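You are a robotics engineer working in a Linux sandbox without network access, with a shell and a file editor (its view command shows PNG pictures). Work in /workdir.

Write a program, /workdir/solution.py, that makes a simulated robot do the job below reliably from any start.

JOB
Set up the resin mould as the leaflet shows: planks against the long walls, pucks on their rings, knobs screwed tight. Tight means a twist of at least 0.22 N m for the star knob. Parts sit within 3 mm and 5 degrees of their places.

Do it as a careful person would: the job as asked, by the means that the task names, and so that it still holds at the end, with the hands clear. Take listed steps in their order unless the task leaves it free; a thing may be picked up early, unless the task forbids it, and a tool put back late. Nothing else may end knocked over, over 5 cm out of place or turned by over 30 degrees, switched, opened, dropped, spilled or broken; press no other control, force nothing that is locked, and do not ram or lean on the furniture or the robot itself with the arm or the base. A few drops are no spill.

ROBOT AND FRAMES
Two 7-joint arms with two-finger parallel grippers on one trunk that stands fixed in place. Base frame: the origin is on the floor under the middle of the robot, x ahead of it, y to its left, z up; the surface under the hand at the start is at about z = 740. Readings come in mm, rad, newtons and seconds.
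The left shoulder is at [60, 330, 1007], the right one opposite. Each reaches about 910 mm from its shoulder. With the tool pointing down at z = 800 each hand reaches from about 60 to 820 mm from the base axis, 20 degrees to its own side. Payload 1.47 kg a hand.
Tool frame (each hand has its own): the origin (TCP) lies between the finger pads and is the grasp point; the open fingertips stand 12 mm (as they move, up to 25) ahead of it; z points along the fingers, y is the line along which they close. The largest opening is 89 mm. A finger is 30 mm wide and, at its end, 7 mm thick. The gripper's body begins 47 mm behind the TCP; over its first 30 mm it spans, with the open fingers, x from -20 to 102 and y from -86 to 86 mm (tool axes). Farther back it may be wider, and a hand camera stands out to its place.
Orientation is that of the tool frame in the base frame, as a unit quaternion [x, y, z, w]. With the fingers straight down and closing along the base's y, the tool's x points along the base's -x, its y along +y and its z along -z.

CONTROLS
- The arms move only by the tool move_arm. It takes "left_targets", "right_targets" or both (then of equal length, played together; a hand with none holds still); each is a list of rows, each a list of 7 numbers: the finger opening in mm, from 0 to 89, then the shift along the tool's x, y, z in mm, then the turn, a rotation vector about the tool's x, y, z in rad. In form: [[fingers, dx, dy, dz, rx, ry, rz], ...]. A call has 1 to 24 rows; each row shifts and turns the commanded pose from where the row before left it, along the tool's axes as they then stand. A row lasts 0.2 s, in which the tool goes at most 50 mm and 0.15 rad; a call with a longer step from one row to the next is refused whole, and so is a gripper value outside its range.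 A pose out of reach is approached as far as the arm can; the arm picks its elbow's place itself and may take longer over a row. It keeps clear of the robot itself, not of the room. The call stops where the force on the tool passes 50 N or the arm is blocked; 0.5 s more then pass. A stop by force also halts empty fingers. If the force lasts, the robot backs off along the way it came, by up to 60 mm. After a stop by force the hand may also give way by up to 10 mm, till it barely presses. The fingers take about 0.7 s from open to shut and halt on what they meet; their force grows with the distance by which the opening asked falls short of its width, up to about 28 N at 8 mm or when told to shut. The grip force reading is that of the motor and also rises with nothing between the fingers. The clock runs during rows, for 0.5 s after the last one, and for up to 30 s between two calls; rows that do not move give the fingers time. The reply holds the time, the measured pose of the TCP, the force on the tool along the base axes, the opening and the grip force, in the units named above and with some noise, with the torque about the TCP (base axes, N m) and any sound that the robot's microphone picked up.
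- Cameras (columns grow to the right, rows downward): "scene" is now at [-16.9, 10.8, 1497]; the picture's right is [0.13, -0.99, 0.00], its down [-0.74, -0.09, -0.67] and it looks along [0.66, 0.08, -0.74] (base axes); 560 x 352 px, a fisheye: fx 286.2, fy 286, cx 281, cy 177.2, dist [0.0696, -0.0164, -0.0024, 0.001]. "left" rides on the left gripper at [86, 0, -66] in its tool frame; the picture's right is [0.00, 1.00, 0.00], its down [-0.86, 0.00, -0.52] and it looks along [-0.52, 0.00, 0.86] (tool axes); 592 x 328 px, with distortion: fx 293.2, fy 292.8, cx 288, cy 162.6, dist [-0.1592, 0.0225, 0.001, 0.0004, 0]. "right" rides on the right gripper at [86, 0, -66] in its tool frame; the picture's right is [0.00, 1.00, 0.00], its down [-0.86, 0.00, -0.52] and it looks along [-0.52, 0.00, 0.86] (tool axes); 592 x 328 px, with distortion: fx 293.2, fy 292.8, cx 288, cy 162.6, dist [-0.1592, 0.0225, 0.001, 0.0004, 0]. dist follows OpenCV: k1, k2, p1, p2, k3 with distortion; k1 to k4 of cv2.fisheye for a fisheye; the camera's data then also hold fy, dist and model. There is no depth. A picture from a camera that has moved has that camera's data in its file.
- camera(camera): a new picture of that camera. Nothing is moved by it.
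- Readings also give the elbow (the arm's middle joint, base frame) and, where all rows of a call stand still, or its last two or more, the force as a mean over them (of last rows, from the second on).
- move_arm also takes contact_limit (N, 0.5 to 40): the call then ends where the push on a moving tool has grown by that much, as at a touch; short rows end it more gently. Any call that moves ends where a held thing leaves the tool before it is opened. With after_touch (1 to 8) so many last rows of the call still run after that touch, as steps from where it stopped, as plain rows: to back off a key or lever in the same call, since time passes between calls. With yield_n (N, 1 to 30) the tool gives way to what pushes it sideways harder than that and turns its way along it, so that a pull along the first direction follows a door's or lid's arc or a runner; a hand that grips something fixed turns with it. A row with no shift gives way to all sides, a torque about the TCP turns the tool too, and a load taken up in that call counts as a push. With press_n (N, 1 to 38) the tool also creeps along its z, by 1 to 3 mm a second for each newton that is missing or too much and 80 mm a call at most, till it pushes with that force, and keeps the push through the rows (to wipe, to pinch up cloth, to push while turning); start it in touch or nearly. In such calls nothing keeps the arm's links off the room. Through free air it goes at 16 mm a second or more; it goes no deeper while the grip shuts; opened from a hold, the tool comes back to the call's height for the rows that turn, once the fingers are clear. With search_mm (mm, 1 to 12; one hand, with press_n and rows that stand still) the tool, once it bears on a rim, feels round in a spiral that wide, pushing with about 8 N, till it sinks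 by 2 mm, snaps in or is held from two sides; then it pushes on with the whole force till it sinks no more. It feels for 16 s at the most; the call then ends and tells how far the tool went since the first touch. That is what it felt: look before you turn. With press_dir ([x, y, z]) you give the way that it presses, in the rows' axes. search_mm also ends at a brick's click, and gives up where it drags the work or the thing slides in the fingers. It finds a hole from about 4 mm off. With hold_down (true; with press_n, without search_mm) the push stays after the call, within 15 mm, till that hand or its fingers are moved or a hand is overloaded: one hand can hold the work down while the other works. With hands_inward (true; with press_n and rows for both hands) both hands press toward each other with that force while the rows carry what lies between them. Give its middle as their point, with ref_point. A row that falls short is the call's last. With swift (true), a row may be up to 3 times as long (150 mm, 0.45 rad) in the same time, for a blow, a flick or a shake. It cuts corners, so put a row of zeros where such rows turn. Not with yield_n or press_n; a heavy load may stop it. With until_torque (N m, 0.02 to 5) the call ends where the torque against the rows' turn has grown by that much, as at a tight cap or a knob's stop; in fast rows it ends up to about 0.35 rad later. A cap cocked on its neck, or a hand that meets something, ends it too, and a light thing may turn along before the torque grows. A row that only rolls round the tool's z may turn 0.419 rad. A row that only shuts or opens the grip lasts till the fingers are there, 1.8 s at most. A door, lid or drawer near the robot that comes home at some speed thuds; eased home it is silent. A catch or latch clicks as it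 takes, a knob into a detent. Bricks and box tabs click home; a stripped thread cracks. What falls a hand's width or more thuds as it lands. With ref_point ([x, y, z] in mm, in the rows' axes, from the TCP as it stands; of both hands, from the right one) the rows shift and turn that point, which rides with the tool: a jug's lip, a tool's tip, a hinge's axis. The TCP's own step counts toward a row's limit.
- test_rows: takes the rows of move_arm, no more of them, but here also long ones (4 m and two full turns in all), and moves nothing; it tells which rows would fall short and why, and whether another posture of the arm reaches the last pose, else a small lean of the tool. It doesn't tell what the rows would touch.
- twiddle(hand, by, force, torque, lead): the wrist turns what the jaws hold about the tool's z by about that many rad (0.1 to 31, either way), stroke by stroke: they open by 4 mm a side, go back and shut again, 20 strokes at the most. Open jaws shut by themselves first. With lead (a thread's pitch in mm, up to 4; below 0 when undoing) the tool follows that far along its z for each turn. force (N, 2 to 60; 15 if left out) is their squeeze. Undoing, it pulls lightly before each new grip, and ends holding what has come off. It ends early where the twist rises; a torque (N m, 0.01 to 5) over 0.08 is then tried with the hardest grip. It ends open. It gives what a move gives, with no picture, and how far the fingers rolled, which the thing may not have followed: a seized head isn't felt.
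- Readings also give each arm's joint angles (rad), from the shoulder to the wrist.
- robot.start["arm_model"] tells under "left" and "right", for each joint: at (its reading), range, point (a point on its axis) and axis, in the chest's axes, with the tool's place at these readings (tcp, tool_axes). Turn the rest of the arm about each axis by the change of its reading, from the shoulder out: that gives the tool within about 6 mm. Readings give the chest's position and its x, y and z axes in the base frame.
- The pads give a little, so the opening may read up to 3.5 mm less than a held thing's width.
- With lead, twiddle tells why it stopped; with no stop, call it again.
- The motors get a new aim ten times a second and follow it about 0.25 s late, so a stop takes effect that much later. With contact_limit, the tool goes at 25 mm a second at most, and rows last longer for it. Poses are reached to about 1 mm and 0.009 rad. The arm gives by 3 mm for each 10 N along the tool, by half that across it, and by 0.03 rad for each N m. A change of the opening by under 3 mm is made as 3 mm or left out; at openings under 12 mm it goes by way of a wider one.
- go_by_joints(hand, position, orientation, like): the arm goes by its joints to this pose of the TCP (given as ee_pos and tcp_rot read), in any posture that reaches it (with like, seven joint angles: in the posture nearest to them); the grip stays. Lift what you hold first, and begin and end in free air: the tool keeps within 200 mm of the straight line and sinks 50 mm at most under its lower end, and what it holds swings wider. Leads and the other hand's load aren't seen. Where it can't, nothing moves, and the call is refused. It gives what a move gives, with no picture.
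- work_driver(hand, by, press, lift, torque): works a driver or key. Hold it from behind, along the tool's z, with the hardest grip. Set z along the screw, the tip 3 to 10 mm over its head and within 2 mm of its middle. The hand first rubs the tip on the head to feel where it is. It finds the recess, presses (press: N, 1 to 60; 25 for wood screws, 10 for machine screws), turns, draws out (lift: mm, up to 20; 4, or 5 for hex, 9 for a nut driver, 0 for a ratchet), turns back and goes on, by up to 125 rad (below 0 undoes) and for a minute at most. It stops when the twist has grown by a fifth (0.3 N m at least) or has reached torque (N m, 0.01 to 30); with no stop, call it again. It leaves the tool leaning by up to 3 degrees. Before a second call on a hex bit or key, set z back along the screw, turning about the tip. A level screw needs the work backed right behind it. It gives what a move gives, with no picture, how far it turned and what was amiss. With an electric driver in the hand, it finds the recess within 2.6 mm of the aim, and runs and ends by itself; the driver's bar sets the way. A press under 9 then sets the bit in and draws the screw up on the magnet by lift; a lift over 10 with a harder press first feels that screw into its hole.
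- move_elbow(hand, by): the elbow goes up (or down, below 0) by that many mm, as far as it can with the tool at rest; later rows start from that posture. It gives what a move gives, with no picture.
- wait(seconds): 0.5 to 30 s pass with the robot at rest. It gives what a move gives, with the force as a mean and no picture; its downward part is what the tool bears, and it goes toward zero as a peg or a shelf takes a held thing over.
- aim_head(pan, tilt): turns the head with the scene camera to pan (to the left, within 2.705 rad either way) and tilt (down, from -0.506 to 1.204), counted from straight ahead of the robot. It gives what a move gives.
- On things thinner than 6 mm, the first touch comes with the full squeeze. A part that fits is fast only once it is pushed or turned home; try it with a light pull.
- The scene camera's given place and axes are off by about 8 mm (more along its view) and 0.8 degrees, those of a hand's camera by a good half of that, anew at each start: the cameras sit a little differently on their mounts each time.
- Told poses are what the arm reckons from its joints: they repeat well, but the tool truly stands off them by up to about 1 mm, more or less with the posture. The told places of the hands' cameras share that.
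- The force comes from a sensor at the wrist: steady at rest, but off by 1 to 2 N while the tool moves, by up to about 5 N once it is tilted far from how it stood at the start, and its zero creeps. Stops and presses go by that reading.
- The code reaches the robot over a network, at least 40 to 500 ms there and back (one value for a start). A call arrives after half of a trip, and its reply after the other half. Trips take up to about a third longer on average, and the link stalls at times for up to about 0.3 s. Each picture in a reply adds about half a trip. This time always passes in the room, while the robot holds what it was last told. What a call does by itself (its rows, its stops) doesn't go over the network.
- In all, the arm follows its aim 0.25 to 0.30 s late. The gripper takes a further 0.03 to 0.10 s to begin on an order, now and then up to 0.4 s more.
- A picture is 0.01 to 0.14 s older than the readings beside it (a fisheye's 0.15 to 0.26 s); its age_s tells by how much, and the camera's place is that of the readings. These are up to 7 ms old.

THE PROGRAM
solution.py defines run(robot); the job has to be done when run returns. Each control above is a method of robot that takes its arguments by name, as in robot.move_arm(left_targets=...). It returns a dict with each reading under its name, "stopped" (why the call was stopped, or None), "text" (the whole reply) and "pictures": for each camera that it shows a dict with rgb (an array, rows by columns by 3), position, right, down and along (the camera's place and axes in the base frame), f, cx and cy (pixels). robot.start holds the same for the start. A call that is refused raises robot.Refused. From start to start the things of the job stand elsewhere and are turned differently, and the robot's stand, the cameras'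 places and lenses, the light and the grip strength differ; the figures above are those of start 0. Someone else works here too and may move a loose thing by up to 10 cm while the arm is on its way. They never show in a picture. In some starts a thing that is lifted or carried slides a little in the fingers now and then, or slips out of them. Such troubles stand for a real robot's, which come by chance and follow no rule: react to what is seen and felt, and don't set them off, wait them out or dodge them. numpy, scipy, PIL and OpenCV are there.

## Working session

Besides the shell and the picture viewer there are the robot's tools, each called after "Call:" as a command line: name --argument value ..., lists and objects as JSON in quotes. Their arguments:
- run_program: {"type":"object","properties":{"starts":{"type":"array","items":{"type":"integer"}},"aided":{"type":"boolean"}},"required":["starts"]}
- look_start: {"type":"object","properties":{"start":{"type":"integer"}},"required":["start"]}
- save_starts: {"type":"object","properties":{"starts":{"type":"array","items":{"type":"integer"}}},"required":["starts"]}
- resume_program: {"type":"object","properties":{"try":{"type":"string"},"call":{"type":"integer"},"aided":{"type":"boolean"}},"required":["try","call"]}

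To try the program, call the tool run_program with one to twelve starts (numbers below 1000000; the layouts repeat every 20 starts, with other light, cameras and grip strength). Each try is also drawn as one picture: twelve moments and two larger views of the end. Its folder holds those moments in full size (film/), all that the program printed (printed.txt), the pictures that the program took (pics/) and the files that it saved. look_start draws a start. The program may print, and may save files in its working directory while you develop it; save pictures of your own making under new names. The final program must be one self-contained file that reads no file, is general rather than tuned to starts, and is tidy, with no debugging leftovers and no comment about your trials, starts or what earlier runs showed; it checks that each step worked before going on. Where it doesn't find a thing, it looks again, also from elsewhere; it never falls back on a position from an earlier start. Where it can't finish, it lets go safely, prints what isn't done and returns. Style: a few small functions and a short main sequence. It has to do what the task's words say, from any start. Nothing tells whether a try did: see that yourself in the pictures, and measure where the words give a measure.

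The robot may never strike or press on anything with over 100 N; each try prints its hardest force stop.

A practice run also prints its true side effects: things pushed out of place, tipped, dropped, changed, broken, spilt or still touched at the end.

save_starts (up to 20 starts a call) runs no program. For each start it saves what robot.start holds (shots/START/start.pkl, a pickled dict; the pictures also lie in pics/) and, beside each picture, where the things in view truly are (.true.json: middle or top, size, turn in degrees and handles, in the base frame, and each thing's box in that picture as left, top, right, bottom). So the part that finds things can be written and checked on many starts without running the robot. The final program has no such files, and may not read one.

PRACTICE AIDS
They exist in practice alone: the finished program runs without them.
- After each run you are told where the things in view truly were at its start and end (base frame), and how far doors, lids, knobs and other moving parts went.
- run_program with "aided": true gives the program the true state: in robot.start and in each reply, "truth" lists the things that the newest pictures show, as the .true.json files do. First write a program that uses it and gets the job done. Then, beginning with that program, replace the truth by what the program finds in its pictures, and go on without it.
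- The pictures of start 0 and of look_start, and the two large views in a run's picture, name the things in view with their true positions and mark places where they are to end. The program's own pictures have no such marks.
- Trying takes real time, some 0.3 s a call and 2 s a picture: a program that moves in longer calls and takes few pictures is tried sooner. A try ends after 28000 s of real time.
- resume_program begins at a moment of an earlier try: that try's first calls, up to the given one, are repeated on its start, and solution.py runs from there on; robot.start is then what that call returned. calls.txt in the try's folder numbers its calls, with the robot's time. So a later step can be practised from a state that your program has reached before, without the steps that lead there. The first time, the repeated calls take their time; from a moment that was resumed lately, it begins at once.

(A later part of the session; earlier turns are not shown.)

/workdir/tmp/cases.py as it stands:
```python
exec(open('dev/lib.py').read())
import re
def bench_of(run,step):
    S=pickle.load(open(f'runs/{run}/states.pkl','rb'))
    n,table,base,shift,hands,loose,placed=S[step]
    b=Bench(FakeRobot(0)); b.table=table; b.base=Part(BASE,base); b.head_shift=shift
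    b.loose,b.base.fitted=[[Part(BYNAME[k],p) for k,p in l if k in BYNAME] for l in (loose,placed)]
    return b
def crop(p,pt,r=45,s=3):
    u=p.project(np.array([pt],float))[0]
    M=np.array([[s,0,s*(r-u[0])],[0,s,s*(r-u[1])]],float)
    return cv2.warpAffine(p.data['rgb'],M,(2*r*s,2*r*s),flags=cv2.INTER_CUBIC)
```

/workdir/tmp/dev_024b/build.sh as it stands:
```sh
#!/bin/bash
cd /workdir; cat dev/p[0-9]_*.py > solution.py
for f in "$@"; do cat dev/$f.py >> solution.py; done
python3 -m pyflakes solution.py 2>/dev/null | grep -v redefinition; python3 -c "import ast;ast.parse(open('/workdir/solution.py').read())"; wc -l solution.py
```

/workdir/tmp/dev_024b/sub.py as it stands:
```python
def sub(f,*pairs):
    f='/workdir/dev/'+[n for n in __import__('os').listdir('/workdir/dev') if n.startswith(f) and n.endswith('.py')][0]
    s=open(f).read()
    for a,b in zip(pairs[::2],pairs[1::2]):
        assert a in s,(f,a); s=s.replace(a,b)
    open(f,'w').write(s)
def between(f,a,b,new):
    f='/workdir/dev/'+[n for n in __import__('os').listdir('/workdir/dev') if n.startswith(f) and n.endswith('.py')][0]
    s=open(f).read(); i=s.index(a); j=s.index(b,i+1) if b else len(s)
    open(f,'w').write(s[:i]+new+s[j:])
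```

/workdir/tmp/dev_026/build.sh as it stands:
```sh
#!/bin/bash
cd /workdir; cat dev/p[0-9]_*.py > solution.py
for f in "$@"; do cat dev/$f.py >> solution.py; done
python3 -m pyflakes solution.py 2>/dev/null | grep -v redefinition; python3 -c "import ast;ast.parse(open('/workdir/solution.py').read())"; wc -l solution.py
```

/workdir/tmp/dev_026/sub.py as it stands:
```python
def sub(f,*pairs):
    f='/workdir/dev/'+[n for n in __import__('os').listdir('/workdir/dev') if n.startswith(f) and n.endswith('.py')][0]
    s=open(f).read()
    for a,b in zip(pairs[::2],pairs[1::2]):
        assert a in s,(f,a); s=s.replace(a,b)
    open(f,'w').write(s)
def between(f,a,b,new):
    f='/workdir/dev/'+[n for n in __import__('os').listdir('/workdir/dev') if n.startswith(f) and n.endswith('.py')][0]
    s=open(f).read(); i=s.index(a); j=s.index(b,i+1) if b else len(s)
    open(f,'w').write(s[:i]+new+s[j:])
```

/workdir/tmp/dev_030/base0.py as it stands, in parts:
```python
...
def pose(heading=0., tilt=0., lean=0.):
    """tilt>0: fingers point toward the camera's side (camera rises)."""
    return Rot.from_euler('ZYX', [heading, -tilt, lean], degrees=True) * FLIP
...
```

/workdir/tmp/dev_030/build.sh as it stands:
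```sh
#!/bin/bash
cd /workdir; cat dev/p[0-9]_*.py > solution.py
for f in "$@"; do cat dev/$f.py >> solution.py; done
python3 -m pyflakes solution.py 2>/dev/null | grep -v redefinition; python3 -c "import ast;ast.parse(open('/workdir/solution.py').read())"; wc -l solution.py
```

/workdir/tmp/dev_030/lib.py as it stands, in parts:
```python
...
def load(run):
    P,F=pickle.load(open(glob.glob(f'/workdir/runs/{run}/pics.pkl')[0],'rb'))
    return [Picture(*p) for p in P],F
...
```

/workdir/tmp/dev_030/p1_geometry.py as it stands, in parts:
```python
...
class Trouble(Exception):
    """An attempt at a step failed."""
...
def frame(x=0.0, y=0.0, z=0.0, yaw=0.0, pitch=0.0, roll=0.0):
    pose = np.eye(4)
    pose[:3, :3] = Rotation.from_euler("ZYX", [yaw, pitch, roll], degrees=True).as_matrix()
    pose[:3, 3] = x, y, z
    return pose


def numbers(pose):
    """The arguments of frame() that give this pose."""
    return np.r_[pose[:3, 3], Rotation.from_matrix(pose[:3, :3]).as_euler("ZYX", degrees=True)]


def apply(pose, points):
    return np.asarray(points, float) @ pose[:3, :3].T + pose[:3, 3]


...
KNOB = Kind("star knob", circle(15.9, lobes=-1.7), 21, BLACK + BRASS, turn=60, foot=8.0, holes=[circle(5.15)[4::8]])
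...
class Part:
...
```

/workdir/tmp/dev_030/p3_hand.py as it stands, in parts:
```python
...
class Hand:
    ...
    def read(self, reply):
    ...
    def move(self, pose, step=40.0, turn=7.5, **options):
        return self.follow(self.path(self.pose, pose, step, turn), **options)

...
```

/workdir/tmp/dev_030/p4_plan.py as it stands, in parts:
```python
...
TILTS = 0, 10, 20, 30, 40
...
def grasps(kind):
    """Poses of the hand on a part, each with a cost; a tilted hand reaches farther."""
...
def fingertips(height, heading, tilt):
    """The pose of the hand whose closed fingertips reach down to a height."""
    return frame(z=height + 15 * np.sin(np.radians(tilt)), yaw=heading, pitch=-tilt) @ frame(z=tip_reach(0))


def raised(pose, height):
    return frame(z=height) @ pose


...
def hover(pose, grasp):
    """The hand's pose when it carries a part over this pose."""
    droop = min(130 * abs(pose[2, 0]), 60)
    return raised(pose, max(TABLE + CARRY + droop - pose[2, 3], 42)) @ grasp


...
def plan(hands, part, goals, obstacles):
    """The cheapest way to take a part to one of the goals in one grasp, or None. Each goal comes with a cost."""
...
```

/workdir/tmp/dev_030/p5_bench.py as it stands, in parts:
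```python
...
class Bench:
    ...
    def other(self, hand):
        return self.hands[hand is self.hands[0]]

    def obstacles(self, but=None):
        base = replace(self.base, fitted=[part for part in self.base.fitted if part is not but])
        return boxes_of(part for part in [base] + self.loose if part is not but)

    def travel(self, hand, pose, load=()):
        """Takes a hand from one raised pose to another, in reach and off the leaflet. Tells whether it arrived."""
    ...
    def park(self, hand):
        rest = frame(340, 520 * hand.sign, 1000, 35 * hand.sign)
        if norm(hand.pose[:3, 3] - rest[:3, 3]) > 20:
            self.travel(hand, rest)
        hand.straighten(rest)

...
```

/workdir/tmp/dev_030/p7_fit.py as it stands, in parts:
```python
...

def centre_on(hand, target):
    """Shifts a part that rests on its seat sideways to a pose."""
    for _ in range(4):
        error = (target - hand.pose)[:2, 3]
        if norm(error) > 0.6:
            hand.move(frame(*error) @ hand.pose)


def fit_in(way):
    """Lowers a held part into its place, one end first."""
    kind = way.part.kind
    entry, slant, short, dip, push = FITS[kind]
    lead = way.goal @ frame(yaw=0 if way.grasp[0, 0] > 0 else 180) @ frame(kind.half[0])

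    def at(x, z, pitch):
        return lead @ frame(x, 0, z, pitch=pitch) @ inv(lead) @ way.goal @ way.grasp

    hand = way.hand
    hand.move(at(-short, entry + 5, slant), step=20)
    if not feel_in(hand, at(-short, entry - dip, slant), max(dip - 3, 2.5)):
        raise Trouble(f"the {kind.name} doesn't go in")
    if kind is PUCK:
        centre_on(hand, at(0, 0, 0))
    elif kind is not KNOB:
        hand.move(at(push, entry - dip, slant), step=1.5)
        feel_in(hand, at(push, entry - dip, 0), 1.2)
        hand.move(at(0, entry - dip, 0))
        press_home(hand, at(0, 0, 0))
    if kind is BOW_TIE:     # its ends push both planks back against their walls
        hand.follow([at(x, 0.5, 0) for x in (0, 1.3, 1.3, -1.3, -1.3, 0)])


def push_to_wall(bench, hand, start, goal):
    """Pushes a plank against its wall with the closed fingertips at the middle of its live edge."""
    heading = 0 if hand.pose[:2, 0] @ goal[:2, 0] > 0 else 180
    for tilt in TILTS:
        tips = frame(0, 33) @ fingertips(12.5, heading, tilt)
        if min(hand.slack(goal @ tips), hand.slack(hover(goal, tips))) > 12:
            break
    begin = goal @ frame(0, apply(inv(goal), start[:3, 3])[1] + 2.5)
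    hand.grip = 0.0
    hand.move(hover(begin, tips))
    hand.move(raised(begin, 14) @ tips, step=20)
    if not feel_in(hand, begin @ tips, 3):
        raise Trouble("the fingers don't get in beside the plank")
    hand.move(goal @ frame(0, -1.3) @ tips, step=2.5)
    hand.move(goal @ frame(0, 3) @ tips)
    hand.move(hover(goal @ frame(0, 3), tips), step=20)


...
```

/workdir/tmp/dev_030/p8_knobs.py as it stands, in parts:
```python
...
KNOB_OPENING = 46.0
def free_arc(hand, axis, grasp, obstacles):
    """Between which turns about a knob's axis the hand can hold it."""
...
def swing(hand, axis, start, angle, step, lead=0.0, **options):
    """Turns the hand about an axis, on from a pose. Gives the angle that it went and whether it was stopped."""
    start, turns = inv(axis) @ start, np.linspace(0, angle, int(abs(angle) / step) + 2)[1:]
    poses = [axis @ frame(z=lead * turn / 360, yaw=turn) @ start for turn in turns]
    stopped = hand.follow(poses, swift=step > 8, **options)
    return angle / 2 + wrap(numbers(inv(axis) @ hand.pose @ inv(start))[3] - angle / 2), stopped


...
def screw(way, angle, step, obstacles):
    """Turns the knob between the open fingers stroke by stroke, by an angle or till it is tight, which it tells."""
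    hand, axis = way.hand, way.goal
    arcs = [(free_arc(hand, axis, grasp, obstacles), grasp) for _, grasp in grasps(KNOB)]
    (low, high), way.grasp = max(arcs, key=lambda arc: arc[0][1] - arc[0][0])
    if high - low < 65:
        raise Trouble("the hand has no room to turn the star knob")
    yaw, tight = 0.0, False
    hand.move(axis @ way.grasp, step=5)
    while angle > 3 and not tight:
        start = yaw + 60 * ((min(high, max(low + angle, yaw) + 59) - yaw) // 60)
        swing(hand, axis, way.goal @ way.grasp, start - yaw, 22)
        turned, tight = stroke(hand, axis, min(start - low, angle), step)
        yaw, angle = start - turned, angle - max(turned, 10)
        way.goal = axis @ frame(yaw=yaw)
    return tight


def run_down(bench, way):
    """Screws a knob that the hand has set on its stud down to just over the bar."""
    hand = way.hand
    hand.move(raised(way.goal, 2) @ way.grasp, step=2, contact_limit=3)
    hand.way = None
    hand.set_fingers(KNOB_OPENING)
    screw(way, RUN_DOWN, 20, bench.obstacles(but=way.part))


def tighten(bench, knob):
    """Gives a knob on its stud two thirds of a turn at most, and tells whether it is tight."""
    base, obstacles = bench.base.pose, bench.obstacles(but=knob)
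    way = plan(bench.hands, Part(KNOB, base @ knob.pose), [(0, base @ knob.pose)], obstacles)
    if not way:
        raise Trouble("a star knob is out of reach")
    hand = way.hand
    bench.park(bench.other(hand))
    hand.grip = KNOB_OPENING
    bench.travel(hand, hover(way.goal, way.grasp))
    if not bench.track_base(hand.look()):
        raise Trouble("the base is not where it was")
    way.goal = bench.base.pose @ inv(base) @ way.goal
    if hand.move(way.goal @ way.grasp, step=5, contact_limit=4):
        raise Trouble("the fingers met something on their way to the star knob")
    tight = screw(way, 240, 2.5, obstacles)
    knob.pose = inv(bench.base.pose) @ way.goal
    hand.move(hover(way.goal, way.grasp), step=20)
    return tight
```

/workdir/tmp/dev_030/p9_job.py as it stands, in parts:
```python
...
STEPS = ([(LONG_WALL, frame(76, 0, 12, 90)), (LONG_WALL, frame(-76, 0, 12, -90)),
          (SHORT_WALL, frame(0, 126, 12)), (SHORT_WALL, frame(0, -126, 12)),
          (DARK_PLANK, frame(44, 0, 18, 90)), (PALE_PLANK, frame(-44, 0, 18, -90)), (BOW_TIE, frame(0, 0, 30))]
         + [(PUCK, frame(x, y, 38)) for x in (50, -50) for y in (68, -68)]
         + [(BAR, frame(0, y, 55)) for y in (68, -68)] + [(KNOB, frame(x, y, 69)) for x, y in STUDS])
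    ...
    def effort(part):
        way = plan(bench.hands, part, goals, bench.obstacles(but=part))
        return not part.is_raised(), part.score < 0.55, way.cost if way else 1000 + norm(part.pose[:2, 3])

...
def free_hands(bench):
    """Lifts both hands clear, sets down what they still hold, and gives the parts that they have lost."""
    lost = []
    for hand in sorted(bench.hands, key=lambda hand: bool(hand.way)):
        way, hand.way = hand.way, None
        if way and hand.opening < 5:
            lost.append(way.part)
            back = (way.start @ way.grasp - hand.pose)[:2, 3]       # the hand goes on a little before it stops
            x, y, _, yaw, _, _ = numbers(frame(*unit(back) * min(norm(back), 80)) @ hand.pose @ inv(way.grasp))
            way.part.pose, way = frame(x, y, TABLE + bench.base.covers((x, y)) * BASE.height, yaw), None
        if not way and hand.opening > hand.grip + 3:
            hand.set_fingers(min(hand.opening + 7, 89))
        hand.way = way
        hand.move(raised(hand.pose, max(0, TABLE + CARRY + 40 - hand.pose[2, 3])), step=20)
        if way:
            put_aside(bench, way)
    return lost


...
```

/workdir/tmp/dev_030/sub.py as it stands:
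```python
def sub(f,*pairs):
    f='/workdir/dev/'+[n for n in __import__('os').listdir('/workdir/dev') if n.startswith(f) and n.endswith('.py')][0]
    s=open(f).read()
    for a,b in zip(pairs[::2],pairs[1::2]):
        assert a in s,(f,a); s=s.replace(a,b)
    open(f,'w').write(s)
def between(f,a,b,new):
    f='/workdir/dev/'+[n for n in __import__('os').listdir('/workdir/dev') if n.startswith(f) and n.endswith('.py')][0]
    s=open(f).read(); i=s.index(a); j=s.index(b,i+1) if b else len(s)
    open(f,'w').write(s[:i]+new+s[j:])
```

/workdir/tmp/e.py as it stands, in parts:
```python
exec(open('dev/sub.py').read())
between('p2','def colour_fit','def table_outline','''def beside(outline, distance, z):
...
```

```bash
cd /workdir; python3 - <<'E'
exec(open('dev/sub.py').read())
# A: fresh reading before judging what the hands hold
sub('p9','''        way, hand.way = hand.way, None
        if way and hand.opening < 5:''','''        way, hand.way = hand.way, None
        hand.read(bench.robot.wait(seconds=1))
        if way and hand.opening < 5:''')
# B: best reachable pose for the push
between('p7','''    heading = 0 if hand.pose[:2, 0] @ goal[:2, 0] > 0 else 180''','''    hand.move(raised(begin, 14) @ tips, step=20)''','''    def effort(tips):
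        slack = min(hand.slack(goal @ tips), hand.slack(hover(goal, tips)))
        return max(0, 20 - slack) + abs(numbers(inv(hand.pose) @ goal @ tips)[3]) / 18 - 40 * tips[2, 2]

    tips = min((frame(0, 33) @ fingertips(12.5, heading, tilt) for heading in (0, 180) for tilt in TILTS), key=effort)
    begin = goal @ frame(0, apply(inv(goal), start[:3, 3])[1] + 2.5)
    hand.grip = 0.0
    if not bench.travel(hand, hover(begin, tips)):
        raise Trouble("the hand doesn't get over the plank")
''')
# D
sub('p8','''        swing(hand, axis, way.goal @ way.grasp, start - yaw, 22)
''','''        swing(hand, axis, way.goal @ way.grasp, start - yaw, 22)
        centre_on(hand, axis @ frame(yaw=start) @ way.grasp, 2.5)
''')
sub('p7','''def centre_on(hand, target):
    """Shifts a part that rests on its seat sideways to a pose."""''','''def centre_on(hand, target, tolerance):
    """Shifts the hand sideways till it is near enough to a pose."""''')
sub('p7','norm(error) > 0.6','norm(error) > tolerance')
sub('p7','centre_on(hand, at(0, 0, 0))','centre_on(hand, at(0, 0, 0), 0.6)')
# E
between('p8','''    base, obstacles = bench.base.pose, bench.obstacles(but=knob)''','''    if not way:''','''    pose, obstacles = bench.base.pose @ knob.pose, bench.obstacles(but=knob)
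    way = plan(bench.hands, Part(KNOB, pose), [(0, pose @ frame(yaw=yaw)) for yaw in range(0, 60, 6)], obstacles)
''')
sub('p8','''    hand = way.hand
    bench.park(bench.other(hand))
    hand.grip = KNOB_OPENING
    bench.travel(hand, hover(way.goal, way.grasp))
''','''    hand, turn = way.hand, frame(yaw=60 * round(numbers(inv(pose) @ way.goal)[3] / 60))
    bench.park(bench.other(hand))
    hand.grip = KNOB_OPENING
    bench.travel(hand, hover(pose @ turn, way.grasp))
''')
sub('p8','''    way.goal = bench.base.pose @ inv(base) @ way.goal
''','''    way.goal = bench.base.pose @ knob.pose @ turn
''')
E
sed -n '/^def push_to_wall/,/^def sits/p' dev/p7_fit.py; sed -n '/^def tighten/,$p' dev/p8_knobs.py
```

```text
def push_to_wall(bench, hand, start, goal):
    """Pushes a plank against its wall with the closed fingertips at the middle of its live edge."""
    def effort(tips):
        slack = min(hand.slack(goal @ tips), hand.slack(hover(goal, tips)))
        return max(0, 20 - slack) + abs(numbers(inv(hand.pose) @ goal @ tips)[3]) / 18 - 40 * tips[2, 2]

    tips = min((frame(0, 33) @ fingertips(12.5, heading, tilt) for heading in (0, 180) for tilt in TILTS), key=effort)
    begin = goal @ frame(0, apply(inv(goal), start[:3, 3])[1] + 2.5)
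    hand.grip = 0.0
    if not bench.travel(hand, hover(begin, tips)):
        raise Trouble("the hand doesn't get over the plank")
    hand.move(raised(begin, 14) @ tips, step=20)
    if not feel_in(hand, begin @ tips, 3):
        raise Trouble("the fingers don't get in beside the plank")
    hand.move(goal @ frame(0, -1.3) @ tips, step=2.5)
    hand.move(goal @ frame(0, 3) @ tips)
    hand.move(hover(goal @ frame(0, 3), tips), step=20)


def sits(bench, picture, part, place):
def tighten(bench, knob):
    """Gives a knob on its stud two thirds of a turn at most, and tells whether it is tight."""
    pose, obstacles = bench.base.pose @ knob.pose, bench.obstacles(but=knob)
    way = plan(bench.hands, Part(KNOB, pose), [(0, pose @ frame(yaw=yaw)) for yaw in range(0, 60, 6)], obstacles)
    if not way:
        raise Trouble("a star knob is out of reach")
    hand, turn = way.hand, frame(yaw=60 * round(numbers(inv(pose) @ way.goal)[3] / 60))
    bench.park(bench.other(hand))
    hand.grip = KNOB_OPENING
    bench.travel(hand, hover(pose @ turn, way.grasp))
    if not bench.track_base(hand.look()):
        raise Trouble("the base is not where it was")
    way.goal = bench.base.pose @ knob.pose @ turn
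    if hand.move(way.goal @ way.grasp, step=5, contact_limit=4):
        raise Trouble("the fingers met something on their way to the star knob")
    tight = screw(way, 240, 2.5, obstacles)
    knob.pose = inv(bench.base.pose) @ way.goal
    hand.move(hover(way.goal, way.grasp), step=20)
    return tight
```

```bash
cd /workdir; python3 - <<'E'
exec(open('tmp/cases.py').read())
seen=set()
for d in sorted(glob.glob('runs/0[23]*_start*'),reverse=True):
    s=int(d.split('start')[1])%20
    if s in seen or not glob.glob(d+'/states.pkl'): continue
    S=pickle.load(open(d+'/states.pkl','rb'))
    if 18 not in S: continue
    seen.add(s); b=bench_of(d[5:],18)
    for h,(g,m,_,sh) in zip(b.hands,S[18][4]): h.shoulder=sh
    out=[]
    hand=b.hands[0]
    for kind,place in STEPS[4:6]:
        goal=b.base.pose@place
        for head in (0,180):
            hand.pose=goal@frame(0,20,100,head)
            def effort(tips):
                slack = min(hand.slack(goal @ tips), hand.slack(hover(goal, tips)))
                return max(0, 20 - slack) + abs(numbers(inv(hand.pose) @ goal @ tips)[3]) / 18 - 40 * tips[2, 2]
            tips = min((frame(0, 33) @ fingertips(12.5, heading, tilt) for heading in (0, 180) for tilt in TILTS), key=effort)
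            out.append('%d>%d/%d s%d'%(head,abs(numbers(tips)[3]),round(numbers(tips)[4]),min(hand.slack(goal @ tips), hand.slack(hover(goal, tips)))))
    ks=[]
    for k in [p for p in b.base.fitted if p.kind is KNOB]:
        worst=999
        for ph in (0,15,30,45):
            pose=b.base.pose@frame(*k.pose[:3,3],ph); obst=b.obstacles(but=k)
            w=plan(b.hands, Part(KNOB, pose), [(0, pose @ frame(yaw=yaw)) for yaw in range(0, 60, 6)], obst)
            if not w: worst=-1; continue
            ax=pose@frame(yaw=60 * round(numbers(inv(pose) @ w.goal)[3] / 60))
            worst=min(worst,max(np.diff(free_arc(w.hand,ax,g,obst))[0] for _,g in grasps(KNOB)))
            if b.base.pose[0,3]<630: break
        ks.append(int(worst))
    print(s,b.base.pose[:2,3].round(),out,ks,flush=True)
E
```

```text
8 [591. -42.] ['0>0/0 s50', '180>180/0 s50', '0>0/0 s68', '180>180/0 s68'] [160, 275, 275, 275]
7 [ 491. -145.] ['0>0/0 s58', '180>180/0 s58', '0>0/0 s74', '180>180/0 s58'] [275, 275, 275, 275]
6 [ 490. -143.] ['0>0/0 s60', '180>180/0 s60', '0>0/0 s76', '180>180/0 s58'] [275, 275, 275, 275]
5 [540. -94.] ['0>0/0 s58', '180>180/0 s58', '0>0/0 s75', '180>180/0 s71'] [275, 275, 275, 275]
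4 [590. -43.] ['0>0/0 s50', '180>180/0 s50', '0>0/0 s68', '180>180/0 s68'] [160, 275, 275, 275]
3 [637.   6.] ['0>0/0 s36', '180>180/0 s36', '0>0/0 s56', '180>180/0 s56'] [140, 155, 275, 275]
2 [684.  57.] ['0>0/0 s17', '180>180/-10 s30', '0>0/0 s37', '180>180/0 s37'] [120, 100, 275, 275]
1 [640. -42.] ['0>0/0 s9', '180>180/-10 s29', '0>0/0 s28', '180>180/0 s28'] [125, 165, 275, 275]
0 [490.   9.] ['0>0/0 s60', '180>180/0 s60', '0>0/0 s57', '180>180/0 s57'] [275, 275, 275, 275]
19 [ 592. -140.] ['0>180/-20 s41', '180>180/-20 s41', '0>0/-10 s35', '180>0/-10 s35'] [275, 275, 275, 275]
18 [490.   6.] ['0>0/0 s61', '180>180/0 s61', '0>0/0 s57', '180>180/0 s57'] [275, 275, 275, 275]
17 [590. -95.] ['0>0/0 s19', '180>180/0 s19', '0>0/0 s38', '180>180/0 s38'] [275, 275, 275, 275]
14 [539.   7.] ['0>0/0 s69', '180>180/0 s69', '0>0/0 s65', '180>180/0 s65'] [275, 275, 275, 275]
12 [ 492. -141.] ['0>0/0 s60', '180>180/0 s60', '0>0/0 s76', '180>180/0 s60'] [275, 275, 275, 275]
10 [540. -49.] ['0>0/0 s78', '180>180/0 s78', '0>0/0 s73', '180>180/0 s73'] [275, 275, 275, 275]
9 [637.   8.] ['0>0/0 s37', '180>180/0 s37', '0>0/0 s57', '180>180/0 s57'] [140, 155, 275, 275]
11 [646. -43.] ['0>180/-10 s24', '180>180/-10 s24', '0>0/0 s23', '180>180/0 s23'] [115, 165, 275, 275]
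13 [592. -41.] ['0>0/0 s49', '180>180/0 s49', '0>0/0 s68', '180>180/0 s68'] [160, 275, 275, 275]
```

```bash
cd /workdir; python3 - <<'E'
exec(open('dev/sub.py').read())
sub('p7','return max(0, 20 - slack) + abs(','return 2 * max(0, 20 - slack) + abs(')
E
dev/build.sh dbg
```

```text
1642 solution.py
```

Call:
run_program --starts '[82,102,122,142,101,121,111,131,109,119]' --aided true

```text
start 82: the program ran to its end; ended at 2390 s after 1204 calls; force stops 0; side effects: none; picture: runs/031_start82/film.png
truly, at the start (base frame, mm): long mould wall middle [692.0, 262.0, 761.0], turned -6.0 degrees; short mould wall middle [717.0, -283.0, 761.0], turned 7.0 degrees; clamp bar middle [715.0, -161.0, 747.0], turned 1.0 degrees; long mould wall middle [712.0, 331.0, 761.0], turned -4.0 degrees; short mould wall middle [690.0, -411.0, 761.0], turned -38.0 degrees; clamp bar middle [652.0, -236.0, 747.0], turned 0.0 degrees; pale oak plank middle [736.0, 408.0, 750.0], turned -6.0 degrees; dark oak plank middle [770.0, 534.0, 750.0], turned -10.0 degrees; bow tie middle [497.0, -296.0, 748.0], turned -90.0 degrees; pressure puck middle [504.0, 233.0, 748.0], turned -112.0 degrees; pressure puck middle [521.0, 172.0, 748.0], turned -92.0 degrees; pressure puck middle [508.0, 119.0, 748.0], turned -92.0 degrees; pressure puck middle [493.0, 66.0, 748.0], turned 159.0 degrees; star knob middle [517.0, -1.0, 750.0], turned -95.0 degrees; star knob middle [466.0, -85.0, 750.0], turned -76.0 degrees; star knob middle [514.0, -153.0, 750.0], turned -39.0 degrees
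truly, at the end (base frame, mm): long mould wall middle [761.0, 46.0, 773.0], turned 83.0 degrees; short mould wall middle [700.0, 180.0, 773.0], turned -6.0 degrees; clamp bar middle [678.0, -12.0, 802.0], turned -7.0 degrees; long mould wall middle [609.0, 63.0, 773.0], turned -97.0 degrees; short mould wall middle [671.0, -71.0, 773.0], turned -6.0 degrees; clamp bar middle [693.0, 122.0, 802.0], turned -7.0 degrees; pale oak plank middle [642.0, 59.0, 768.0], turned -97.0 degrees; dark oak plank middle [729.0, 49.0, 768.0], turned 83.0 degrees; bow tie middle [685.0, 54.0, 778.0], turned -97.0 degrees; pressure puck middle [742.0, 116.0, 786.0], turned -17.0 degrees; pressure puck middle [644.0, 126.0, 786.0], turned -81.0 degrees; pressure puck middle [628.0, -7.0, 786.0], turned 162.0 degrees; star knob middle [797.0, 110.0, 819.0], turned 180.0 degrees; star knob middle [588.0, 134.0, 819.0], turned -81.0 degrees; star knob middle [573.0, -1.0, 819.0], turned -26.0 degrees; star knob middle [782.0, -25.0, 819.0], turned 44.0 degrees
3 the short wall slipped out
9 the puck doesn't go in
10 the fingers missed the puck
calls 1204 time 2389.4

start 102: the program ran to its end; ended at 2228 s after 1354 calls; force stops 0; side effects: none; picture: runs/031_start102/film.png
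truly, at the start (base frame, mm): long mould wall middle [692.0, 262.0, 761.0], turned -6.0 degrees; short mould wall middle [717.0, -283.0, 761.0], turned 7.0 degrees; clamp bar middle [715.0, -161.0, 747.0], turned 1.0 degrees; long mould wall middle [712.0, 331.0, 761.0], turned -4.0 degrees; short mould wall middle [690.0, -411.0, 761.0], turned -38.0 degrees; clamp bar middle [652.0, -236.0, 747.0], turned 0.0 degrees; pale oak plank middle [736.0, 408.0, 750.0], turned -6.0 degrees; dark oak plank middle [770.0, 534.0, 750.0], turned -10.0 degrees; bow tie middle [497.0, -296.0, 748.0], turned -90.0 degrees; pressure puck middle [504.0, 233.0, 748.0], turned -112.0 degrees; pressure puck middle [521.0, 172.0, 748.0], turned -92.0 degrees; pressure puck middle [508.0, 119.0, 748.0], turned -92.0 degrees; pressure puck middle [493.0, 66.0, 748.0], turned 159.0 degrees; star knob middle [517.0, -1.0, 750.0], turned -95.0 degrees; star knob middle [466.0, -85.0, 750.0], turned -76.0 degrees; star knob middle [514.0, -153.0, 750.0], turned -39.0 degrees
truly, at the end (base frame, mm): long mould wall middle [761.0, 45.0, 773.0], turned 84.0 degrees; short mould wall middle [699.0, 179.0, 773.0], turned -6.0 degrees; clamp bar middle [678.0, -13.0, 802.0], turned -6.0 degrees; long mould wall middle [610.0, 62.0, 773.0], turned -96.0 degrees; short mould wall middle [672.0, -72.0, 773.0], turned -6.0 degrees; clamp bar middle [693.0, 122.0, 802.0], turned -7.0 degrees; pale oak plank middle [643.0, 58.0, 768.0], turned -96.0 degrees; dark oak plank middle [729.0, 49.0, 768.0], turned 84.0 degrees; bow tie middle [687.0, 54.0, 778.0], turned -96.0 degrees; pressure puck middle [742.0, 115.0, 786.0], turned -19.0 degrees; pressure puck middle [643.0, 126.0, 786.0],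 turned -88.0 degrees; pressure puck middle [628.0, -9.0, 786.0], turned 167.0 degrees; star knob middle [573.0, -2.0, 819.0], turned 174.0 degrees; star knob middle [588.0, 133.0, 819.0], turned -101.0 degrees; star knob middle [797.0, 110.0, 819.0], turned -65.0 degrees; star knob middle [782.0, -25.0, 819.0], turned 34.0 degrees
2 the left hand was stopped on its way
14 the star knob slipped out
17 no way to take the star knob to its place
17 no way to take the star knob to its place
calls 1354 time 2228.1

start 122: the program ran to its end; ended at 2049 s after 1161 calls; force stops 0; side effects: none; picture: runs/031_start122/film.png
truly, at the start (base frame, mm): long mould wall middle [692.0, 262.0, 761.0], turned -6.0 degrees; short mould wall middle [717.0, -284.0, 761.0], turned 7.0 degrees; clamp bar middle [715.0, -162.0, 747.0], turned 1.0 degrees; long mould wall middle [712.0, 331.0, 761.0], turned -4.0 degrees; short mould wall middle [689.0, -411.0, 761.0], turned -38.0 degrees; clamp bar middle [652.0, -236.0, 747.0], turned 0.0 degrees; pale oak plank middle [736.0, 408.0, 750.0], turned -6.0 degrees; dark oak plank middle [770.0, 534.0, 750.0], turned -10.0 degrees; bow tie middle [497.0, -296.0, 748.0], turned -90.0 degrees; pressure puck middle [505.0, 232.0, 748.0], turned -112.0 degrees; pressure puck middle [521.0, 172.0, 748.0], turned -92.0 degrees; pressure puck middle [508.0, 118.0, 748.0], turned -92.0 degrees; pressure puck middle [493.0, 66.0, 748.0], turned 159.0 degrees; star knob middle [517.0, -1.0, 750.0], turned -95.0 degrees; star knob middle [466.0, -85.0, 750.0], turned -77.0 degrees; star knob middle [514.0, -153.0, 750.0], turned -39.0 degrees
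truly, at the end (base frame, mm): long mould wall middle [760.0, 49.0, 773.0], turned 83.0 degrees; short mould wall middle [700.0, 183.0, 773.0], turned -7.0 degrees; clamp bar middle [678.0, -9.0, 802.0], turned -7.0 degrees; long mould wall middle [609.0, 66.0, 773.0], turned -97.0 degrees; short mould wall middle [671.0, -68.0, 773.0], turned -7.0 degrees; clamp bar middle [693.0, 126.0, 802.0], turned -7.0 degrees; pale oak plank middle [642.0, 64.0, 768.0], turned -97.0 degrees; dark oak plank middle [729.0, 53.0, 768.0], turned 83.0 degrees; bow tie middle [686.0, 59.0, 778.0], turned -97.0 degrees; pressure puck middle [742.0, 119.0, 786.0], turned -19.0 degrees; pressure puck middle [643.0, 131.0, 786.0], turned -84.0 degrees; pressure puck middle [629.0, -4.0, 786.0], turned 169.0 degrees; star knob middle [588.0, 137.0, 819.0], turned -102.0 degrees; star knob middle [572.0, 2.0, 819.0], turned -87.0 degrees; star knob middle [797.0, 113.0, 819.0], turned -65.0 degrees; star knob middle [781.0, -22.0, 819.0], turned 40.0 degrees
7 the fingers missed the bow tie
7 the fingers missed the bow tie
calls 1161 time 2049.0

start 142: the program ran to its end; ended at 625 s after 311 calls; force stops 0; side effects: none; picture: runs/031_start142/film.png
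truly, at the start (base frame, mm): long mould wall middle [692.0, 262.0, 761.0], turned -6.0 degrees; short mould wall middle [717.0, -284.0, 761.0], turned 7.0 degrees; clamp bar middle [715.0, -162.0, 747.0], turned 1.0 degrees; long mould wall middle [712.0, 331.0, 761.0], turned -4.0 degrees; short mould wall middle [689.0, -411.0, 761.0], turned -38.0 degrees; clamp bar middle [652.0, -236.0, 747.0], turned 0.0 degrees; pale oak plank middle [736.0, 408.0, 750.0], turned -6.0 degrees; dark oak plank middle [770.0, 534.0, 750.0], turned -10.0 degrees; bow tie middle [497.0, -296.0, 748.0], turned -90.0 degrees; pressure puck middle [505.0, 232.0, 748.0], turned -112.0 degrees; pressure puck middle [521.0, 172.0, 748.0], turned -92.0 degrees; pressure puck middle [508.0, 118.0, 748.0], turned -92.0 degrees; pressure puck middle [493.0, 66.0, 748.0], turned 159.0 degrees; star knob middle [517.0, -1.0, 750.0], turned -95.0 degrees; star knob middle [466.0, -85.0, 750.0], turned -77.0 degrees; star knob middle [514.0, -153.0, 750.0], turned -39.0 degrees
truly, at the end (base frame, mm): long mould wall middle [767.0, 47.0, 773.0], turned 84.0 degrees; short mould wall middle [609.0, -118.0, 754.0], turned -6.0 degrees; clamp bar middle [715.0, -162.0, 747.0], turned 1.0 degrees; long mould wall middle [614.0, 54.0, 776.0], turned 84.0 degrees; short mould wall middle [689.0, -411.0, 761.0], turned -38.0 degrees; clamp bar middle [652.0, -236.0, 747.0], turned 0.0 degrees; pale oak plank middle [736.0, 408.0, 750.0], turned -6.0 degrees; dark oak plank middle [770.0, 534.0, 750.0], turned -10.0 degrees; bow tie middle [497.0, -296.0, 748.0], turned -90.0 degrees; pressure puck middle [505.0, 232.0, 748.0], turned -112.0 degrees; pressure puck middle [521.0, 172.0,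 748.0], turned -92.0 degrees; pressure puck middle [508.0, 118.0, 748.0], turned -92.0 degrees; pressure puck middle [493.0, 66.0, 748.0], turned 159.0 degrees; star knob middle [517.0, -1.0, 750.0], turned -95.0 degrees; star knob middle [466.0, -85.0, 750.0], turned -77.0 degrees; star knob middle [514.0, -153.0, 750.0], turned -39.0 degrees
3 the fingers met something on their way to the short wall
3 the fingers met something on their way to the short wall
3 the short wall slipped out
3 no way to take the lying short wall to its place
3 no way to take the lying short wall to its place
3 no way to take the lying short wall to its place
3 no way to take the lying short wall to its place
3 no way to take the lying short wall to its place
3 no way to take the lying short wall to its place
3 no way to take the lying short wall to its place
3 no way to take the lying short wall to its place
3 no way to take the lying short wall to its place
Stopped: no way to take the lying short wall to its place. Not done: short wall, short wall, dark plank, pale plank, bow tie, puck, puck, puck, puck, clamp bar, clamp bar, star knob, star knob, star knob, star knob, tightening the star knobs.
calls 311 time 625.0

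start 101: the program ran to its end; ended at 1931 s after 990 calls; force stops 0; side effects: none; picture: runs/031_start101/film.png
truly, at the start (base frame, mm): long mould wall middle [642.0, 162.0, 761.0], turned -6.0 degrees; short mould wall middle [571.0, -405.0, 761.0], turned 6.0 degrees; clamp bar middle [609.0, -251.0, 747.0], turned -6.0 degrees; long mould wall middle [726.0, 231.0, 761.0], turned -2.0 degrees; short mould wall middle [700.0, -432.0, 761.0], turned -82.0 degrees; clamp bar middle [631.0, -318.0, 747.0], turned -4.0 degrees; pale oak plank middle [644.0, 285.0, 750.0], turned 0.0 degrees; dark oak plank middle [640.0, 429.0, 750.0], turned -33.0 degrees; bow tie middle [549.0, -475.0, 748.0], turned 87.0 degrees; pressure puck middle [452.0, 121.0, 748.0], turned -105.0 degrees; pressure puck middle [440.0, 65.0, 748.0], turned -37.0 degrees; pressure puck middle [435.0, 1.0, 748.0], turned -88.0 degrees; pressure puck middle [461.0, -106.0, 748.0], turned -88.0 degrees; star knob middle [466.0, -163.0, 750.0], turned -90.0 degrees; star knob middle [404.0, -188.0, 750.0], turned -135.0 degrees; star knob middle [435.0, -272.0, 750.0], turned -133.0 degrees
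truly, at the end (base frame, mm): long mould wall middle [714.0, -54.0, 773.0], turned 85.0 degrees; short mould wall middle [627.0, -172.0, 773.0], turned -5.0 degrees; clamp bar middle [633.0, -113.0, 802.0], turned -5.0 degrees; long mould wall middle [562.0, -40.0, 773.0], turned -95.0 degrees; short mould wall middle [650.0, 79.0, 773.0], turned -5.0 degrees; clamp bar middle [645.0, 22.0, 802.0], turned -6.0 degrees; pale oak plank middle [595.0, -43.0, 768.0], turned -95.0 degrees; dark oak plank middle [682.0, -51.0, 768.0], turned 85.0 degrees; bow tie middle [639.0, -47.0, 778.0], turned 86.0 degrees; pressure puck middle [582.0, -109.0, 786.0], turned -132.0 degrees; pressure puck middle [681.0, -117.0, 786.0], turned -120.0 degrees; star knob middle [540.0, 31.0, 819.0], turned -82.0 degrees; star knob middle [527.0, -104.0, 819.0], turned -103.0 degrees; star knob middle [736.0, -124.0, 819.0], turned 158.0 degrees; star knob middle [749.0, 11.0, 819.0], turned 179.0 degrees
calls 990 time 1930.7

start 121: the program ran to its end; ended at 1673 s after 961 calls; force stops 0; side effects: none; picture: runs/031_start121/film.png
truly, at the start (base frame, mm): long mould wall middle [642.0, 162.0, 761.0], turned -6.0 degrees; short mould wall middle [570.0, -406.0, 761.0], turned 6.0 degrees; clamp bar middle [609.0, -252.0, 747.0], turned -6.0 degrees; long mould wall middle [726.0, 231.0, 761.0], turned -2.0 degrees; short mould wall middle [700.0, -432.0, 761.0], turned -82.0 degrees; clamp bar middle [631.0, -319.0, 747.0], turned -4.0 degrees; pale oak plank middle [645.0, 284.0, 750.0], turned 0.0 degrees; dark oak plank middle [641.0, 429.0, 750.0], turned -33.0 degrees; bow tie middle [548.0, -475.0, 748.0], turned 87.0 degrees; pressure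 puck middle [452.0, 121.0, 748.0], turned -105.0 degrees; pressure puck middle [440.0, 65.0, 748.0], turned -37.0 degrees; pressure puck middle [435.0, 1.0, 748.0], turned -88.0 degrees; pressure puck middle [461.0, -106.0, 748.0], turned -88.0 degrees; star knob middle [466.0, -163.0, 750.0], turned -90.0 degrees; star knob middle [404.0, -188.0, 750.0], turned -135.0 degrees; star knob middle [435.0, -272.0, 750.0], turned -133.0 degrees
truly, at the end (base frame, mm): long mould wall middle [714.0, -49.0, 773.0], turned 84.0 degrees; short mould wall middle [626.0, -167.0, 773.0], turned -5.0 degrees; clamp bar middle [632.0, -108.0, 802.0], turned -6.0 degrees; long mould wall middle [562.0, -34.0, 773.0], turned -96.0 degrees; short mould wall middle [651.0, 84.0, 773.0], turned -5.0 degrees; clamp bar middle [645.0, 27.0, 802.0], turned -6.0 degrees; pale oak plank middle [595.0, -37.0, 768.0], turned -96.0 degrees; dark oak plank middle [682.0, -46.0, 768.0], turned 84.0 degrees; bow tie middle [638.0, -41.0, 778.0], turned 84.0 degrees; pressure puck middle [582.0, -104.0, 786.0], turned -129.0 degrees; pressure puck middle [682.0, -113.0, 786.0], turned -148.0 degrees; star knob middle [540.0, 36.0, 819.0], turned -79.0 degrees; star knob middle [527.0, -99.0, 819.0], turned -105.0 degrees; star knob middle [749.0, 16.0, 819.0], turned 2.0 degrees; star knob middle [736.0, -119.0, 819.0], turned 158.0 degrees
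7 the fingers missed the bow tie
17 the star knob doesn't go in
calls 961 time 1672.9

start 111: the program ran to its end; ended at 1532 s after 890 calls; force stops 0; side effects: none; picture: runs/031_start111/film.png
truly, at the start (base frame, mm): long mould wall middle [642.0, 162.0, 761.0], turned -6.0 degrees; short mould wall middle [693.0, -458.0, 761.0], turned 63.0 degrees; clamp bar middle [641.0, -254.0, 747.0], turned -2.0 degrees; long mould wall middle [621.0, 215.0, 761.0], turned -7.0 degrees; short mould wall middle [556.0, -538.0, 761.0], turned -93.0 degrees; clamp bar middle [653.0, -339.0, 747.0], turned 3.0 degrees; pale oak plank middle [607.0, 306.0, 750.0], turned 3.0 degrees; dark oak plank middle [699.0, 426.0, 750.0], turned 174.0 degrees; bow tie middle [488.0, -470.0, 748.0], turned -132.0 degrees; pressure puck middle [443.0, 141.0, 748.0], turned -99.0 degrees; pressure puck middle [464.0, 85.0, 748.0], turned -99.0 degrees; pressure puck middle [454.0, -2.0, 748.0], turned -87.0 degrees; pressure puck middle [460.0, -107.0, 748.0], turned -96.0 degrees; star knob middle [470.0, -185.0, 750.0], turned -88.0 degrees; star knob middle [407.0, -174.0, 750.0], turned -172.0 degrees; star knob middle [419.0, -271.0, 750.0], turned -76.0 degrees
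truly, at the end (base frame, mm): long mould wall middle [564.0, -35.0, 773.0], turned -96.0 degrees; short mould wall middle [626.0, -169.0, 773.0], turned -6.0 degrees; clamp bar middle [632.0, -110.0, 802.0], turned -6.0 degrees; long mould wall middle [715.0, -51.0, 773.0], turned 84.0 degrees; short mould wall middle [654.0, 82.0, 773.0], turned -6.0 degrees; clamp bar middle [648.0, 25.0, 802.0], turned -6.0 degrees; pale oak plank middle [596.0, -38.0, 768.0], turned -96.0 degrees; dark oak plank middle [683.0, -47.0, 768.0], turned 84.0 degrees; bow tie middle [639.0, -43.0, 778.0], turned -96.0 degrees; pressure puck middle [582.0, -105.0, 786.0], turned -144.0 degrees; pressure puck middle [682.0, -116.0, 786.0], turned -135.0 degrees; star knob middle [542.0, 36.0, 819.0], turned -85.0 degrees; star knob middle [528.0, -99.0, 819.0], turned -166.0 degrees; star knob middle [751.0, 13.0, 819.0], turned 62.0 degrees; star knob middle [736.0, -122.0, 819.0], turned -22.0 degrees
calls 890 time 1532.2

start 131: the program ran to its end; ended at 1714 s after 1040 calls; force stops 0; side effects: none; picture: runs/031_start131/film.png
truly, at the start (base frame, mm): long mould wall middle [642.0, 162.0, 761.0], turned -6.0 degrees; short mould wall middle [693.0, -458.0, 761.0], turned 63.0 degrees; clamp bar middle [641.0, -254.0, 747.0], turned -2.0 degrees; long mould wall middle [621.0, 215.0, 761.0], turned -7.0 degrees; short mould wall middle [556.0, -538.0, 761.0], turned -93.0 degrees; clamp bar middle [653.0, -339.0, 747.0], turned 3.0 degrees; pale oak plank middle [607.0, 306.0, 750.0], turned 3.0 degrees; dark oak plank middle [699.0, 426.0, 750.0], turned 174.0 degrees; bow tie middle [488.0, -470.0, 748.0], turned -132.0 degrees; pressure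 puck middle [443.0, 141.0, 748.0], turned -99.0 degrees; pressure puck middle [464.0, 85.0, 748.0], turned -99.0 degrees; pressure puck middle [454.0, -2.0, 748.0], turned -87.0 degrees; pressure puck middle [460.0, -107.0, 748.0], turned -96.0 degrees; star knob middle [470.0, -185.0, 750.0], turned -88.0 degrees; star knob middle [407.0, -174.0, 750.0], turned -172.0 degrees; star knob middle [419.0, -271.0, 750.0], turned -76.0 degrees
truly, at the end (base frame, mm): long mould wall middle [562.0, -37.0, 773.0], turned -96.0 degrees; short mould wall middle [625.0, -171.0, 773.0], turned -6.0 degrees; clamp bar middle [631.0, -112.0, 802.0], turned -6.0 degrees; long mould wall middle [714.0, -53.0, 773.0], turned 84.0 degrees; short mould wall middle [652.0, 80.0, 773.0], turned -6.0 degrees; clamp bar middle [646.0, 23.0, 802.0], turned -6.0 degrees; pale oak plank middle [595.0, -40.0, 768.0], turned -96.0 degrees; dark oak plank middle [681.0, -49.0, 768.0], turned 83.0 degrees; bow tie middle [638.0, -44.0, 778.0], turned -97.0 degrees; pressure puck middle [696.0, 18.0, 786.0], turned 16.0 degrees; pressure puck middle [595.0, 27.0, 786.0], turned -90.0 degrees; pressure puck middle [580.0, -107.0, 786.0], turned -141.0 degrees; pressure puck middle [680.0, -118.0, 786.0], turned -141.0 degrees; star knob middle [541.0, 34.0, 819.0], turned -87.0 degrees; star knob middle [735.0, -124.0, 819.0], turned 97.0 degrees; star knob middle [526.0, -101.0, 819.0], turned -27.0 degrees
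3 the short wall slipped out
13 the clamp bar slipped out
calls 1040 time 1713.5

start 109: the program ran to its end; ended at 1444 s after 893 calls; force stops 0; side effects: none; picture: runs/031_start109/film.png
truly, at the start (base frame, mm): long mould wall middle [642.0, 212.0, 761.0], turned -6.0 degrees; short mould wall middle [621.0, -331.0, 761.0], turned 1.0 degrees; clamp bar middle [609.0, -201.0, 747.0], turned -6.0 degrees; long mould wall middle [660.0, 267.0, 761.0], turned -3.0 degrees; short mould wall middle [792.0, -383.0, 761.0], turned -85.0 degrees; clamp bar middle [623.0, -271.0, 747.0], turned 4.0 degrees; pale oak plank middle [654.0, 329.0, 750.0], turned -6.0 degrees; dark oak plank middle [598.0, 446.0, 750.0], turned -21.0 degrees; bow tie middle [437.0, -428.0, 748.0], turned -41.0 degrees; pressure puck middle [460.0, 183.0, 748.0], turned -103.0 degrees; pressure puck middle [453.0, 119.0, 748.0], turned -85.0 degrees; pressure puck middle [454.0, 59.0, 748.0], turned 133.0 degrees; pressure puck middle [448.0, 2.0, 748.0], turned -90.0 degrees; star knob middle [442.0, -61.0, 750.0], turned -116.0 degrees; star knob middle [461.0, -131.0, 750.0], turned -74.0 degrees; star knob middle [426.0, -192.0, 750.0], turned -5.0 degrees
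truly, at the end (base frame, mm): long mould wall middle [714.0, -4.0, 773.0], turned 84.0 degrees; short mould wall middle [626.0, -121.0, 773.0], turned -6.0 degrees; clamp bar middle [632.0, -63.0, 802.0], turned -6.0 degrees; long mould wall middle [563.0, 12.0, 773.0], turned -96.0 degrees; short mould wall middle [652.0, 130.0, 773.0], turned -6.0 degrees; clamp bar middle [645.0, 72.0, 802.0], turned 174.0 degrees; pale oak plank middle [595.0, 8.0, 768.0], turned -96.0 degrees; dark oak plank middle [682.0, -1.0, 768.0], turned 84.0 degrees; bow tie middle [640.0, 4.0, 778.0], turned -96.0 degrees; pressure puck middle [681.0, -69.0, 786.0], turned -142.0 degrees; star knob middle [541.0, 83.0, 819.0], turned -121.0 degrees; star knob middle [750.0, 61.0, 819.0], turned 49.0 degrees; star knob middle [527.0, -53.0, 819.0], turned 14.0 degrees; star knob middle [736.0, -74.0, 819.0], turned 157.0 degrees
calls 893 time 1444.1

start 119: the program ran to its end; ended at 1823 s after 826 calls; force stops 0; side effects: none; picture: runs/031_start119/film.png
truly, at the start (base frame, mm): long mould wall middle [592.0, 62.0, 761.0], turned -6.0 degrees; short mould wall middle [614.0, -497.0, 761.0], turned -6.0 degrees; clamp bar middle [570.0, -352.0, 747.0], turned -6.0 degrees; long mould wall middle [597.0, 112.0, 761.0], turned -6.0 degrees; short mould wall middle [430.0, -534.0, 761.0], turned -27.0 degrees; clamp bar middle [619.0, -435.0, 747.0], turned 179.0 degrees; pale oak plank middle [604.0, 179.0, 750.0], turned -6.0 degrees; dark oak plank middle [636.0, 288.0, 750.0], turned -10.0 degrees; bow tie middle [454.0, -431.0, 748.0], turned 179.0 degrees; pressure puck middle [409.0, 69.0, 748.0], turned -70.0 degrees; pressure puck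 middle [404.0, 2.0, 748.0], turned 153.0 degrees; pressure puck middle [385.0, -85.0, 748.0], turned 57.0 degrees; pressure puck middle [376.0, -142.0, 748.0], turned -107.0 degrees; star knob middle [421.0, -209.0, 750.0], turned -91.0 degrees; star knob middle [405.0, -269.0, 750.0], turned 111.0 degrees; star knob middle [369.0, -352.0, 750.0], turned -49.0 degrees
truly, at the end (base frame, mm): long mould wall middle [667.0, -153.0, 773.0], turned 84.0 degrees; short mould wall middle [578.0, -271.0, 773.0], turned -6.0 degrees; clamp bar middle [585.0, -212.0, 802.0], turned -6.0 degrees; long mould wall middle [515.0, -137.0, 773.0], turned -96.0 degrees; short mould wall middle [604.0, -20.0, 773.0], turned -6.0 degrees; clamp bar middle [598.0, -77.0, 802.0], turned 174.0 degrees; pale oak plank middle [547.0, -141.0, 768.0], turned -96.0 degrees; dark oak plank middle [634.0, -150.0, 768.0], turned 84.0 degrees; bow tie middle [591.0, -145.0, 778.0], turned -96.0 degrees; pressure puck middle [633.0, -218.0, 786.0], turned -126.0 degrees; pressure puck middle [647.0, -82.0, 786.0], turned 97.0 degrees; pressure puck middle [547.0, -72.0, 786.0], turned 105.0 degrees; pressure puck middle [533.0, -208.0, 786.0], turned -142.0 degrees; star knob middle [493.0, -66.0, 819.0], turned -86.0 degrees; star knob middle [688.0, -223.0, 819.0], turned 39.0 degrees; star knob middle [479.0, -202.0, 819.0], turned -166.0 degrees
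5 the dark plank is not in the fingers as it should be
calls 826 time 1822.3
```

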